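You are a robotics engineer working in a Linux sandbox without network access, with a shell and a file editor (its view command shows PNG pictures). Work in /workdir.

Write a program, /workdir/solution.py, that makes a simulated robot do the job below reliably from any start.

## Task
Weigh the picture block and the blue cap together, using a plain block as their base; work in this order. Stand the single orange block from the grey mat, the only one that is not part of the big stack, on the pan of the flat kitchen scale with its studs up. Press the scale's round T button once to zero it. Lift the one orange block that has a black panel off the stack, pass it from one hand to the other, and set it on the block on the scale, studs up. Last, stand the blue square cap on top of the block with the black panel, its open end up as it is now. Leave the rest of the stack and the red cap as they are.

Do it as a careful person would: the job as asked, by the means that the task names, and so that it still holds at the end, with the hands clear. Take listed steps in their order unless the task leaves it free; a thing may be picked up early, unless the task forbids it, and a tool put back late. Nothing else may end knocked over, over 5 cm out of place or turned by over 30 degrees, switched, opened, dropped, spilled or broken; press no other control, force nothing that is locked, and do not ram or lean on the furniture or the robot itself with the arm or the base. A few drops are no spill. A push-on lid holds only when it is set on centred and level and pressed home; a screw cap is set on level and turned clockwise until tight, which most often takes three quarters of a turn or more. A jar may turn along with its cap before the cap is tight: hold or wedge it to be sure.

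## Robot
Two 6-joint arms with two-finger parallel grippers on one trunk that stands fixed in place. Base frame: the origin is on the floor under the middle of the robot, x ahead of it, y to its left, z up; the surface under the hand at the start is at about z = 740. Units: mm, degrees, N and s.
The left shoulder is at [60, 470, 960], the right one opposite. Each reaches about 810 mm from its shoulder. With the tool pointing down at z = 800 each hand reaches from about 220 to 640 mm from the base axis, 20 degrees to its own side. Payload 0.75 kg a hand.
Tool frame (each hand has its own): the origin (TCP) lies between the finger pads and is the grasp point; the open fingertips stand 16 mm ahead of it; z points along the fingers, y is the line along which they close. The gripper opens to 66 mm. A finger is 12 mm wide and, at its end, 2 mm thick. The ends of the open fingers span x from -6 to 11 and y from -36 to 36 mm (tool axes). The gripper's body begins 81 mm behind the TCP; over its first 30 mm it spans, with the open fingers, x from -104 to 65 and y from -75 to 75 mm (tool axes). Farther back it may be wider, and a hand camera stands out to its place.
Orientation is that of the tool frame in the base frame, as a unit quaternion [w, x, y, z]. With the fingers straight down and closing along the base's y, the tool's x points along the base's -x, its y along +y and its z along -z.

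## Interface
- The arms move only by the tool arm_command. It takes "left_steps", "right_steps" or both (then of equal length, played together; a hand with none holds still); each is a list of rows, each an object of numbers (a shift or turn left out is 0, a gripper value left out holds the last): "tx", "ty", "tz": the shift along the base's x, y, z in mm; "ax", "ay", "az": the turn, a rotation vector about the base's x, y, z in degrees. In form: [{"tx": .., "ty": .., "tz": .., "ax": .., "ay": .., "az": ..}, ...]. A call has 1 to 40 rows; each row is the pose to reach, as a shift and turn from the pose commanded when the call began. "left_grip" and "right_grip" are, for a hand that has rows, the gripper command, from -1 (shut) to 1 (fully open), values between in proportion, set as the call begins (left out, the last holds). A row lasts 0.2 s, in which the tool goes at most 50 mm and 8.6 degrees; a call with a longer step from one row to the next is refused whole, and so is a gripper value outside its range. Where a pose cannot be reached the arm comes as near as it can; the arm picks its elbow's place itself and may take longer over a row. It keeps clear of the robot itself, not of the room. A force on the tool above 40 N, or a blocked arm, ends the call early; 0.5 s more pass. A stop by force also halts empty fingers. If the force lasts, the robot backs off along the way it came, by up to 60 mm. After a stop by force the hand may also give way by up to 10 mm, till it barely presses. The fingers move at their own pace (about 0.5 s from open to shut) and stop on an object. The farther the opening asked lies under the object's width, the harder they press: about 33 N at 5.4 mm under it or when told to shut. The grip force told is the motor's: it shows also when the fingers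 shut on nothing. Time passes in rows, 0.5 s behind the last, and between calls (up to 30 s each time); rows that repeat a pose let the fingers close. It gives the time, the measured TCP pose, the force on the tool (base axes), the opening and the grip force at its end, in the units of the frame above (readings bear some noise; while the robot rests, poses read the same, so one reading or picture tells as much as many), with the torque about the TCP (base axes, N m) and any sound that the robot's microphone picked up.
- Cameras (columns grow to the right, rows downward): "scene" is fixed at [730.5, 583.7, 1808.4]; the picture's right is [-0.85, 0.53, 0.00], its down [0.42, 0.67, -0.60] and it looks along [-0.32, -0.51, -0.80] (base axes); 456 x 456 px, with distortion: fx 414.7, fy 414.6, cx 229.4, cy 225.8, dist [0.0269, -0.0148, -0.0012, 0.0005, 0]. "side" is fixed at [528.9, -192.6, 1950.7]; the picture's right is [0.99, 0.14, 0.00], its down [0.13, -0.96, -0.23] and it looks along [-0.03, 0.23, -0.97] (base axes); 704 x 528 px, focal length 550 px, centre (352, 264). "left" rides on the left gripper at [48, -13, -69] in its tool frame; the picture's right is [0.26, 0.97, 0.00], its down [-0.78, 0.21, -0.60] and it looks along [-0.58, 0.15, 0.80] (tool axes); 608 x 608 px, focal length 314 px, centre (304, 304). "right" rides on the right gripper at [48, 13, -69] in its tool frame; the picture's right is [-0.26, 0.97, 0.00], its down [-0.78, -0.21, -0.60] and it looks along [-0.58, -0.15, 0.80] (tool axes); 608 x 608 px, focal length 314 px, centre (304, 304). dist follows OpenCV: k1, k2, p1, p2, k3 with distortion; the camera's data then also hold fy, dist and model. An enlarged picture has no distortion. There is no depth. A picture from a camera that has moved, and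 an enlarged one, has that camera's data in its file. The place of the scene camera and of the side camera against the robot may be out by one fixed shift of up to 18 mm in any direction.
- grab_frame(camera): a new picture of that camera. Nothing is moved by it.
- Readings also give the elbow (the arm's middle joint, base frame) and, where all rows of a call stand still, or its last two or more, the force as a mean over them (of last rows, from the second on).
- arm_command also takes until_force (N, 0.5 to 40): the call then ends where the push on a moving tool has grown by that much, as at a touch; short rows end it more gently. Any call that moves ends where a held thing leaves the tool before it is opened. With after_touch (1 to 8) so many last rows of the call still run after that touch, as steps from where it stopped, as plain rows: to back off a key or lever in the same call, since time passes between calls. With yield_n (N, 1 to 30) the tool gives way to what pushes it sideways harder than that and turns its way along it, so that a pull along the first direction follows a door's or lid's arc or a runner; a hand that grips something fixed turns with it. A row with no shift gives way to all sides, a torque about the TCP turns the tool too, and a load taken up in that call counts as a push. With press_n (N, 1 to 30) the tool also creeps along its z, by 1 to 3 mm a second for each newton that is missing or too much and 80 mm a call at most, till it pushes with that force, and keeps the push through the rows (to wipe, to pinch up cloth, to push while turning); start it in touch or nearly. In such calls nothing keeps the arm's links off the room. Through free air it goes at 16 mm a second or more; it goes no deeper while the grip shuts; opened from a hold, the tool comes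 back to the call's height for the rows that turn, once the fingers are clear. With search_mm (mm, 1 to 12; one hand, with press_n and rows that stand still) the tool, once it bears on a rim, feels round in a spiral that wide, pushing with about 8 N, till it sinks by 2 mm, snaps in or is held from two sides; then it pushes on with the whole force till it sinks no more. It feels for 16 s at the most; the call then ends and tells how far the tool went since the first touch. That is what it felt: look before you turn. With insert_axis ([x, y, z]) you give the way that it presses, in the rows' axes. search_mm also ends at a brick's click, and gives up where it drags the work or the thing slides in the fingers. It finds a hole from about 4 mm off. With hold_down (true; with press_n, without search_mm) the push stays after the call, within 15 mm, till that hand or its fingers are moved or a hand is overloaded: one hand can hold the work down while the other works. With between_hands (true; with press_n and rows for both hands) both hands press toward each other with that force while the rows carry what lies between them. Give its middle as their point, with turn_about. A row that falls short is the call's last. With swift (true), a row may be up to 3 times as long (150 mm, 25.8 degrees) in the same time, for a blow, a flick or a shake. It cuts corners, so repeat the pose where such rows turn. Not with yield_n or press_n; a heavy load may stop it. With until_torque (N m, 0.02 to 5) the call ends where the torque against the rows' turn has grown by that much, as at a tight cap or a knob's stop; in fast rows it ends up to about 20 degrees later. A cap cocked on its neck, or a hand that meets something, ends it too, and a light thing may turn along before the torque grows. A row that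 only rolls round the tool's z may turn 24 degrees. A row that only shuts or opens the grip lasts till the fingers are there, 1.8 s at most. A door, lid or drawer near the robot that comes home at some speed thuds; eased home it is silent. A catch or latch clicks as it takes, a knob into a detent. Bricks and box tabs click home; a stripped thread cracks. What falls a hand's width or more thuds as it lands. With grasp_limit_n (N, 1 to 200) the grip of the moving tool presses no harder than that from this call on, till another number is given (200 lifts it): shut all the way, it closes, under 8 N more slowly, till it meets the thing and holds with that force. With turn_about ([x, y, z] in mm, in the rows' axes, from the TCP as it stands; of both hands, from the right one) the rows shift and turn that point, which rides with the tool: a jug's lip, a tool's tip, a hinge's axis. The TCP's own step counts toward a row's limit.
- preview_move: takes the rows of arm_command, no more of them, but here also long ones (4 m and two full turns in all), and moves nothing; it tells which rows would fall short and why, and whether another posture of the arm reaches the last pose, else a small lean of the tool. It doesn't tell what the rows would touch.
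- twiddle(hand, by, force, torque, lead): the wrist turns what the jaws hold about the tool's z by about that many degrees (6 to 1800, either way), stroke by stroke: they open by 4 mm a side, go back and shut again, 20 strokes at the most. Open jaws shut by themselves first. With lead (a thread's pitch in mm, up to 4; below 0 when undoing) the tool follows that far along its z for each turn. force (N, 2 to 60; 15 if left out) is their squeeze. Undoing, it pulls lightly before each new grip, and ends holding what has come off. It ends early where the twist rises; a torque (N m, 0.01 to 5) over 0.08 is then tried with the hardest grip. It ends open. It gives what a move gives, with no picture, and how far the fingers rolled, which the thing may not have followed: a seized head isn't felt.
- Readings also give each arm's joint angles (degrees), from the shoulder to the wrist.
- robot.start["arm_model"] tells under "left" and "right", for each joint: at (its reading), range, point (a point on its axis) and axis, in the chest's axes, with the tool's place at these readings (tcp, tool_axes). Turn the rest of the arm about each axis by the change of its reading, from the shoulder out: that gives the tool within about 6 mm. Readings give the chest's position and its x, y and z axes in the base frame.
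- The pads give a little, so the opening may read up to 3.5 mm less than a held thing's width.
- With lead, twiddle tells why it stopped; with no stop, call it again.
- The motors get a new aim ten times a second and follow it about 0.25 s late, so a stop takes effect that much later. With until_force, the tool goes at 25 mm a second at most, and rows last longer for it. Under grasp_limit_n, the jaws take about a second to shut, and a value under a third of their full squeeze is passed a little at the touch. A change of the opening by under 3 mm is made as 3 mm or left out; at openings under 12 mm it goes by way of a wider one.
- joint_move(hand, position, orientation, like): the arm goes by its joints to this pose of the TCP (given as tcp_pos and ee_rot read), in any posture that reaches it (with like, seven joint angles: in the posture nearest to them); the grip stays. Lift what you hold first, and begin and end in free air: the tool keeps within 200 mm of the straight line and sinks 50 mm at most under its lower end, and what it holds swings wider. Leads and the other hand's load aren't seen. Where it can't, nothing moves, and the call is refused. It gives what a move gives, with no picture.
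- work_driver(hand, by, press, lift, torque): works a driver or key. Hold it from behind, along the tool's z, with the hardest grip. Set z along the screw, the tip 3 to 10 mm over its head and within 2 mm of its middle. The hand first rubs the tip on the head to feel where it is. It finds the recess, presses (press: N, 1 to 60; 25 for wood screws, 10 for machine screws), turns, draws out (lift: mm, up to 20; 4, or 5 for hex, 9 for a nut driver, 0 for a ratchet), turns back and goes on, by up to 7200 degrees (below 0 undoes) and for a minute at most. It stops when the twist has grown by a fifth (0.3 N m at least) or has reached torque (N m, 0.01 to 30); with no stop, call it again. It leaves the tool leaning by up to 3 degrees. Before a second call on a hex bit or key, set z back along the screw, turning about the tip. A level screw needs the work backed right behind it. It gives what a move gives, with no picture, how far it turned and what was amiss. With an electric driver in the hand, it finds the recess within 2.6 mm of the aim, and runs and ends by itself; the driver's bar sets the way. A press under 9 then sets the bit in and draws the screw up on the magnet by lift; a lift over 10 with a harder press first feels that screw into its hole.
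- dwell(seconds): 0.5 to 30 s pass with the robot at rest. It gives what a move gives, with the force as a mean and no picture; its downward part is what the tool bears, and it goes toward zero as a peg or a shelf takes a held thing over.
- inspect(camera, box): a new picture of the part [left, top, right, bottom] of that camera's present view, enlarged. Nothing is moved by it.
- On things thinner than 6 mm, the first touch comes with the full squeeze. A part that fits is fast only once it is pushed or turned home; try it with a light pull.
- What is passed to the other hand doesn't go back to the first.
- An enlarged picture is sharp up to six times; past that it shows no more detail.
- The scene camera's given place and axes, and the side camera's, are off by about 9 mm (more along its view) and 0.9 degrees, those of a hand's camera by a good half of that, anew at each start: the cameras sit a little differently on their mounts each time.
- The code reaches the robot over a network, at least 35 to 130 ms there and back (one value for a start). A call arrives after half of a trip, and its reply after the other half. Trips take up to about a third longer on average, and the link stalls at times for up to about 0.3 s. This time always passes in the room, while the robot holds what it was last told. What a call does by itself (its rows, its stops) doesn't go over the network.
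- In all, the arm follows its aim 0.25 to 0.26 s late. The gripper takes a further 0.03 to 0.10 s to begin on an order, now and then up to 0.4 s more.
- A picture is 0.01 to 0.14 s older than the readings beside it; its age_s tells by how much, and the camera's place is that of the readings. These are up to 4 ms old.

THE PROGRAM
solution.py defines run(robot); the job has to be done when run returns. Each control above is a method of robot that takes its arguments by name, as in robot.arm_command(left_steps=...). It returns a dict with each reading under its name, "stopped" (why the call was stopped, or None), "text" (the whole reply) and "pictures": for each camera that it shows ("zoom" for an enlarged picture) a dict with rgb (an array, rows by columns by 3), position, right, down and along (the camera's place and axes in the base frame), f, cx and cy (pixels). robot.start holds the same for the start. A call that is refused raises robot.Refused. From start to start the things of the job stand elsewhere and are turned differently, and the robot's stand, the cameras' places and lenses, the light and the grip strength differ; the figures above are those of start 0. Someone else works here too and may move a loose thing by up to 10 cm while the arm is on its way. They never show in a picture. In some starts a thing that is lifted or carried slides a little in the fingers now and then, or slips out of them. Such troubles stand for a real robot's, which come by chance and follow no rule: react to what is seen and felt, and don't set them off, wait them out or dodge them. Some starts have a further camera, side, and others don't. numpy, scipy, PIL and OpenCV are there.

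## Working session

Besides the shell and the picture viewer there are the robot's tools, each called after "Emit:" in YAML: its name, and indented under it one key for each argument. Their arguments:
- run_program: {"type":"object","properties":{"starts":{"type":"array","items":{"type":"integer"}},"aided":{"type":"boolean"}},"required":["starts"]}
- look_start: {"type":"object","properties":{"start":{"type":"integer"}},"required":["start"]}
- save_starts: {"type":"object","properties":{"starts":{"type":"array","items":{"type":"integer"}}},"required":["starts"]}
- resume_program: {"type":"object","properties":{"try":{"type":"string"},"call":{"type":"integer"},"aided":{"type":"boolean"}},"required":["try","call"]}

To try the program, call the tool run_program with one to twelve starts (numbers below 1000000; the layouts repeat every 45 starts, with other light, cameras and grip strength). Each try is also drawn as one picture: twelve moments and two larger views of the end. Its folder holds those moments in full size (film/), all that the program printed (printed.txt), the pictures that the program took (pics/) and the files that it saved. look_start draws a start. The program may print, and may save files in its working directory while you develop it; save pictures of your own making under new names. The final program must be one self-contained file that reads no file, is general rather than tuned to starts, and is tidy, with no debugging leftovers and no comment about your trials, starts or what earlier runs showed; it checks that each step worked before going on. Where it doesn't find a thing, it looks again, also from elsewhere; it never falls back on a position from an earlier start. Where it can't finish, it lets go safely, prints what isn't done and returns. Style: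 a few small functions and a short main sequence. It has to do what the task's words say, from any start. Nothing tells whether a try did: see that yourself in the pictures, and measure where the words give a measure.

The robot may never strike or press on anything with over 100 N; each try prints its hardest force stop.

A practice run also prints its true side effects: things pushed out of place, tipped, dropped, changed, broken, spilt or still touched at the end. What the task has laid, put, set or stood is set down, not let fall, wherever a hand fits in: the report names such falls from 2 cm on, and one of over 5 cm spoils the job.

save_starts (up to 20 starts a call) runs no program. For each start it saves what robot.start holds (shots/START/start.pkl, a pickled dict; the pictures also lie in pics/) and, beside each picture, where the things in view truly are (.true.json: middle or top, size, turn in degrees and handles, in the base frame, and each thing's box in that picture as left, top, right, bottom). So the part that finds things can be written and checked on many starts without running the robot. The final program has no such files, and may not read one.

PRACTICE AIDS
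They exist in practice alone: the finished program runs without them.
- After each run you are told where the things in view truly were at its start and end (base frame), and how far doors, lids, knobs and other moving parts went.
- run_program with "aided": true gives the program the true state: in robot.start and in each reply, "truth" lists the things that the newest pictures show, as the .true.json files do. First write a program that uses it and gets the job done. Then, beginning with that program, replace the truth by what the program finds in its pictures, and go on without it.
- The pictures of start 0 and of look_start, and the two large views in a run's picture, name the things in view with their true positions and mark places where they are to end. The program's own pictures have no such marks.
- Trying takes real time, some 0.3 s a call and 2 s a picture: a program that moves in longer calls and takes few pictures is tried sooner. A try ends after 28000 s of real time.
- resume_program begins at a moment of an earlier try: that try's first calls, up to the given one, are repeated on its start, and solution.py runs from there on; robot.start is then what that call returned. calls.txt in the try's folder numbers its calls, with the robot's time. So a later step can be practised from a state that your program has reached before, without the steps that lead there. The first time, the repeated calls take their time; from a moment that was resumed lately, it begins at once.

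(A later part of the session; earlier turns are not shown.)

View /workdir/v/a.png

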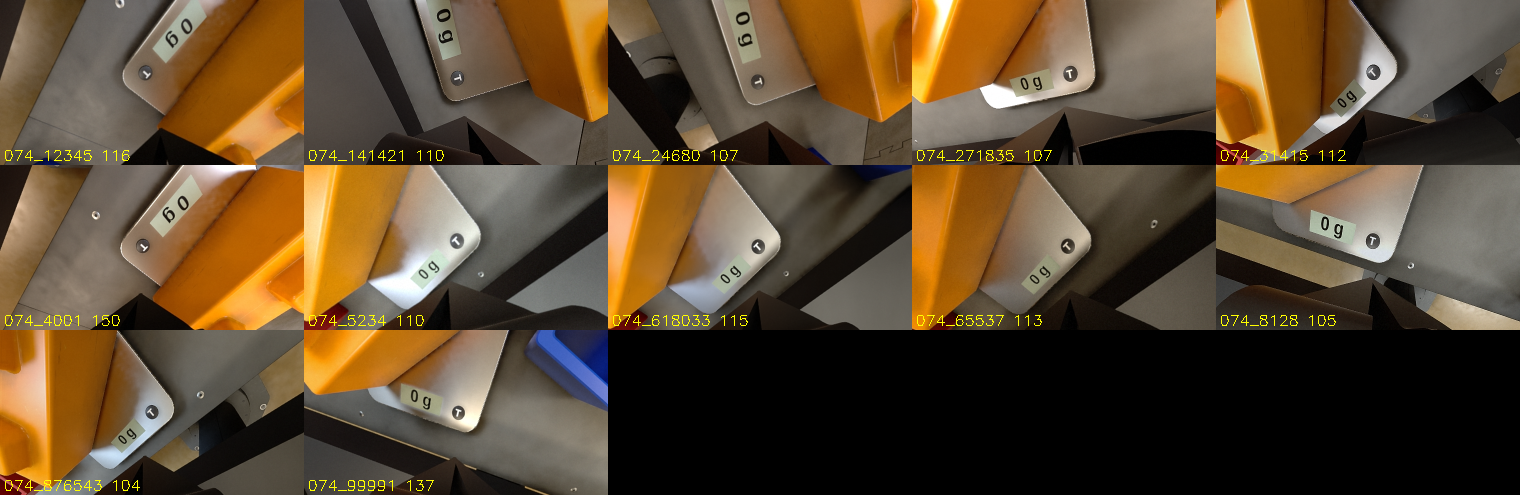

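View /workdir/runs/074_start65537/film.png

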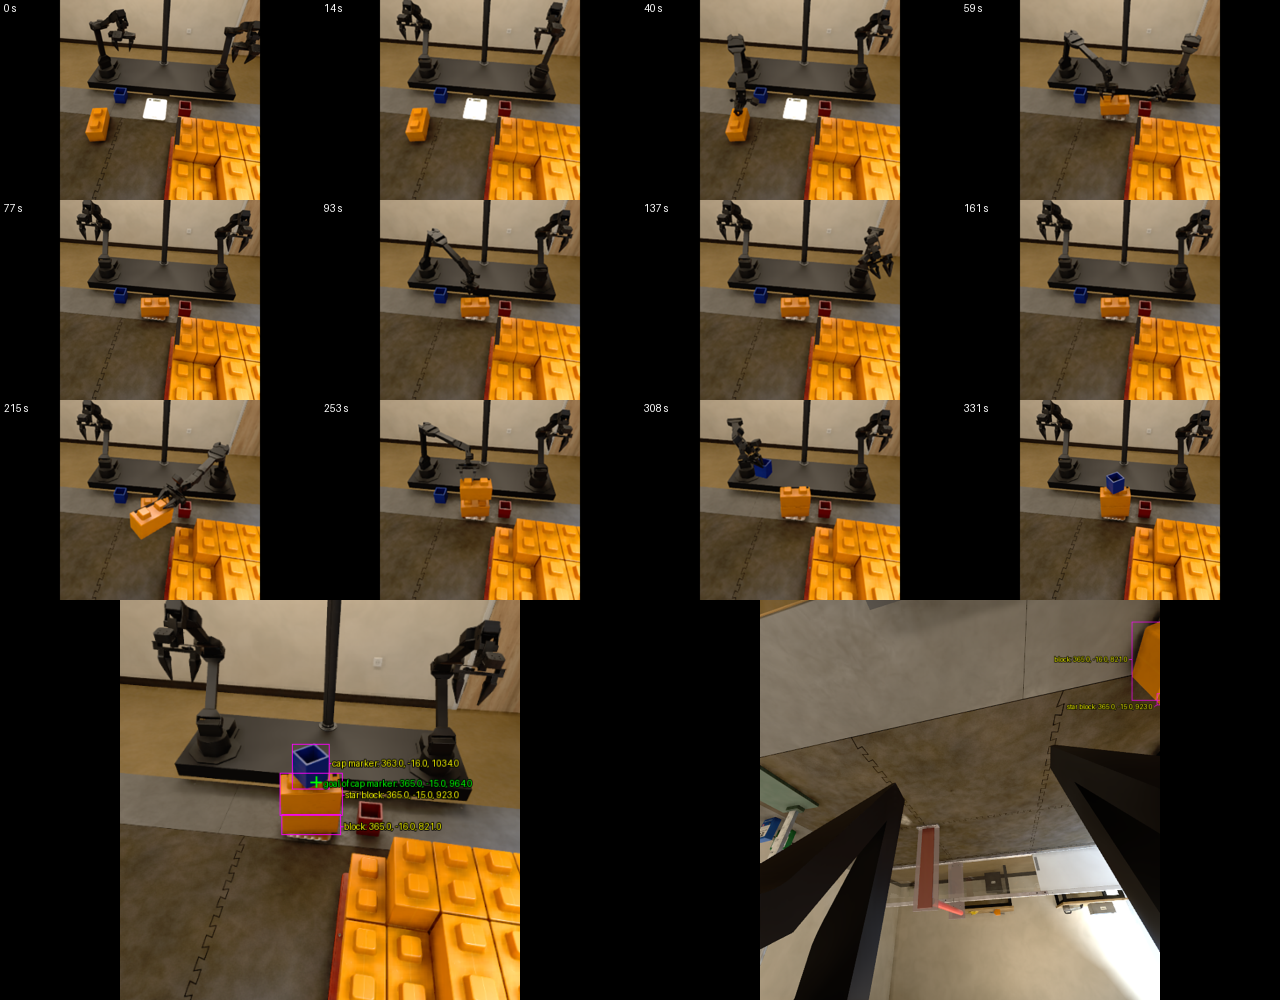

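```bash
cd /workdir && python3 - <<'E'
import glob,cv2,numpy as np
ims=[]
for d in sorted(glob.glob('runs/074_*')):
    im=cv2.imread(d+'/film.png')[600:1000,120:520].copy()
    cv2.putText(im,d[14:],(3,20),0,.7,(0,0,255),2);ims.append(im)
cv2.imwrite('v/end074.png',np.vstack([np.hstack(ims[i:i+4]) for i in (0,4,8)]))
E
grep -n "not where it was" -B14 solution.py; grep -i -n "thud\|stopp\|left the tool\|slip" runs/074_*/calls.txt | head; cmp solution.py runs/074_start4001/solution.py && echo same
```

```text
960-        cell.corrections = dict(reversed(cell.corrections.items()))
961-        raise Setback("not found standing: " + ", ".join(needed))
962-    cell.surveyed = True
963-
964-
965-def sight(cell, arm, things, reach=25.0):
966-    """Measures the hand's true pose against things that its camera sees; returns the view."""
967-    view = arm.view()
968-    guesses = [view.T @ pose(rotation=rot("xy", turn)) for turn in ((0, 0), (4, 0), (-4, 0), (0, 4), (0, -4))]
969-    guesses += [view.T @ shift(z=depth) for depth in (-15, 15)]
970-    share = locate(cell, things, [view], {view: HAND_CAMERA}, guesses, reach, 0.97, {view: view.T})[0]
971-    distance, angle = gap(guesses[0], view.T)
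972-    if share < 0.55 + things[0].doubt or distance > 40 or angle > 15:
973-        things[0].doubt = min(2 * things[0].doubt, 0.2)
974:        raise Setback(f"the {things[0].name} is not where it was")
same
```

View /workdir/v/end074.png

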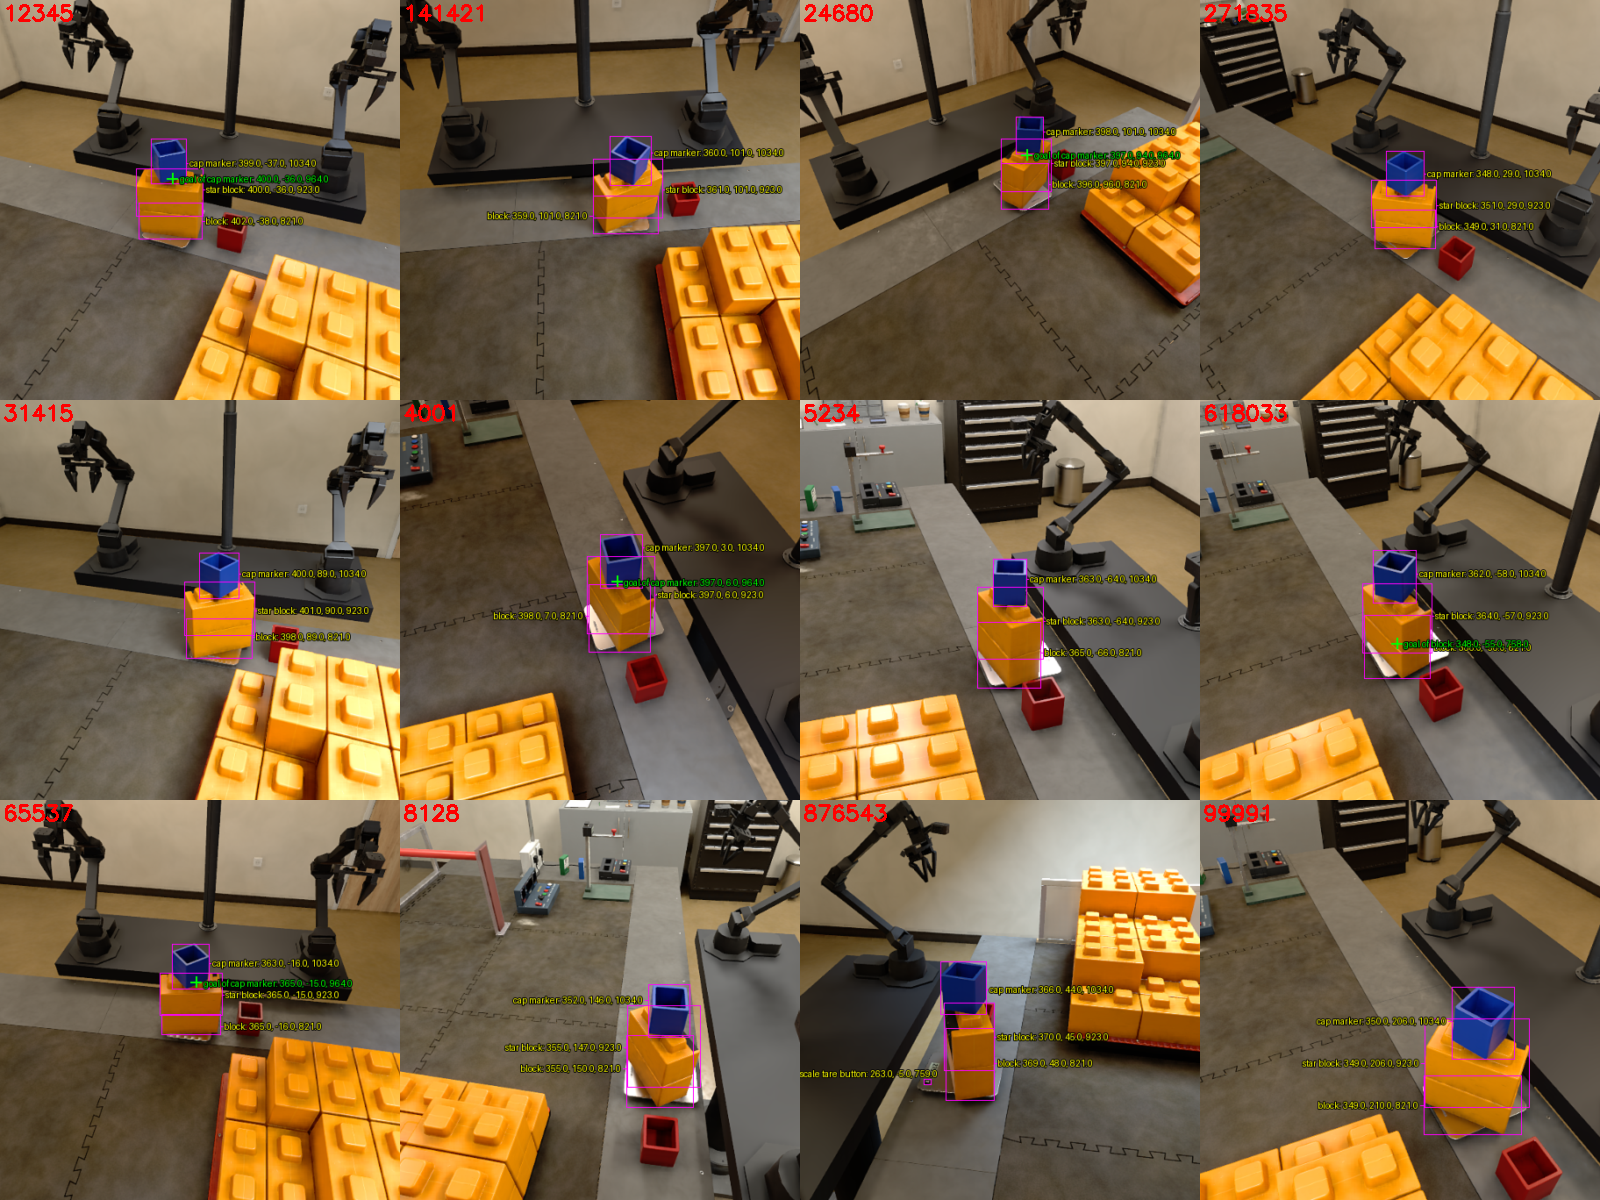

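View /workdir/runs/074_start24680/film.png

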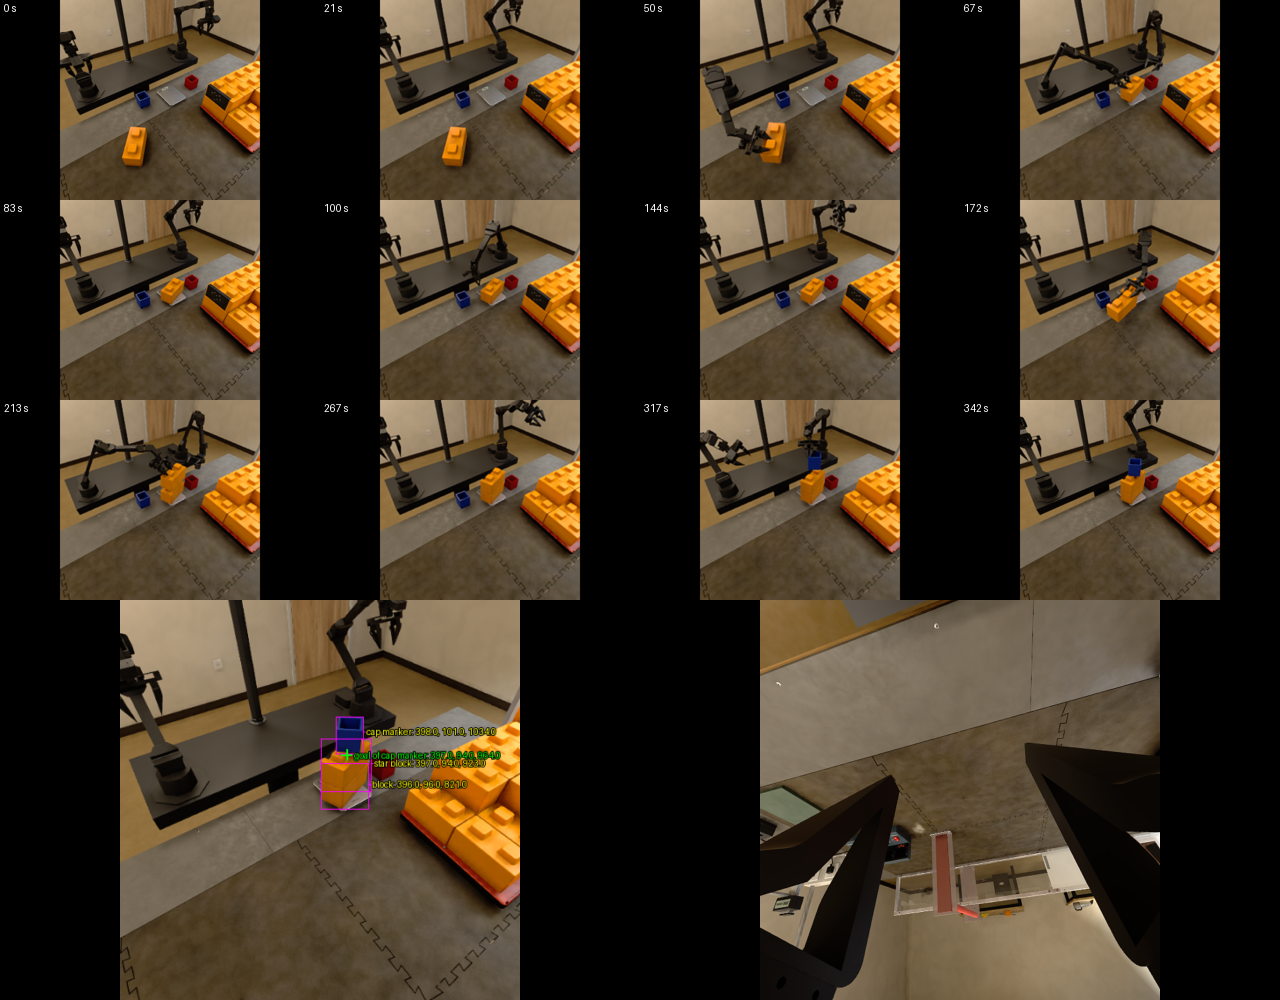

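```bash
cd /workdir && awk '{t=$0} NR>=205 && NR<=240 {print substr(t,1,140)}' runs/074_start24680/calls.txt; ls runs/074_start24680/pics/*.png | tail -75 | xargs -n1 basename | tr '\n' ' '
```

```text
205 274.7 s arm_command
206 274.7 s grab_frame
207 275.8 s arm_command
208 276.6 s arm_command
209 277.8 s arm_command
210 279.4 s arm_command
211 281.2 s joint_move
212 283.0 s joint_move
213 284.7 s joint_move
214 284.8 s grab_frame
215 284.9 s grab_frame
216 290.9 s joint_move
217 292.6 s joint_move
218 294.3 s joint_move
219 294.4 s grab_frame
220 296.2 s arm_command
221 297.1 s arm_command
222 297.9 s arm_command
223 297.9 s grab_frame
224 298.9 s arm_command
225 300.5 s arm_command
226 301.3 s arm_command
227 302.5 s arm_command
228 304.2 s arm_command
229 305.8 s arm_command
230 305.8 s inspect
231 305.9 s inspect
232 308.0 s arm_command
233 309.4 s joint_move
234 310.4 s joint_move
235 315.4 s arm_command
236 317.0 s joint_move
237 318.6 s joint_move
238 320.2 s joint_move
239 320.3 s grab_frame
240 321.5 s inspect
055_zoom.png 056_zoom.png 057_left.png 059_zoom.png 060_zoom.png 061_left.png 067_zoom.png 068_zoom.png 069_left.png 075_zoom.png 076_zoom.png 078_side.png 079_scene.png 084_left.png 091_left.png 107_left.png 112_side.png 113_scene.png 118_left.png 122_left.png 136_zoom.png 137_zoom.png 141_zoom.png 142_zoom.png 149_zoom.png 150_zoom.png 154_right.png 161_right.png 178_zoom.png 179_zoom.png 183_left.png 184_zoom.png 185_zoom.png 186_left.png 193_zoom.png 194_zoom.png 195_left.png 201_zoom.png 202_zoom.png 203_left.png 205_zoom.png 206_zoom.png 207_left.png 213_zoom.png 214_zoom.png 215_left.png 220_zoom.png 221_zoom.png 222_side.png 223_scene.png 228_left.png 233_left.png 242_side.png 243_scene.png 247_left.png 251_left.png 259_zoom.png 260_zoom.png 270_right.png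 271_zoom.png 272_zoom.png 273_right.png 277_zoom.png 278_zoom.png 279_right.png 281_zoom.png 282_zoom.png 283_right.png 288_zoom.png 289_zoom.png 290_right.png 298_zoom.png 299_zoom.png 300_side.png 301_scene.png 
```

```bash
cd /workdir && python3 - <<'E'
import cv2,numpy as np
p='runs/074_start24680/pics/'
cv2.imwrite('v/b.png',np.hstack([cv2.resize(cv2.imread(p+f'{n}_left.png'),(400,400),interpolation=cv2.INTER_AREA) for n in (228,233,247,251)]))
E
```

```text
(no output)
```

View /workdir/v/b.png

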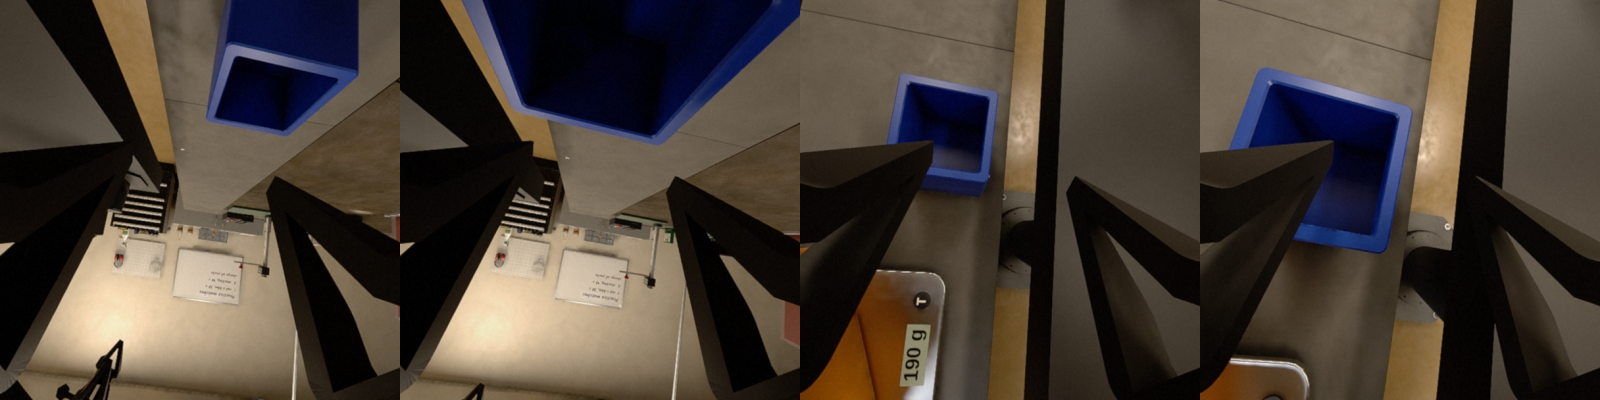

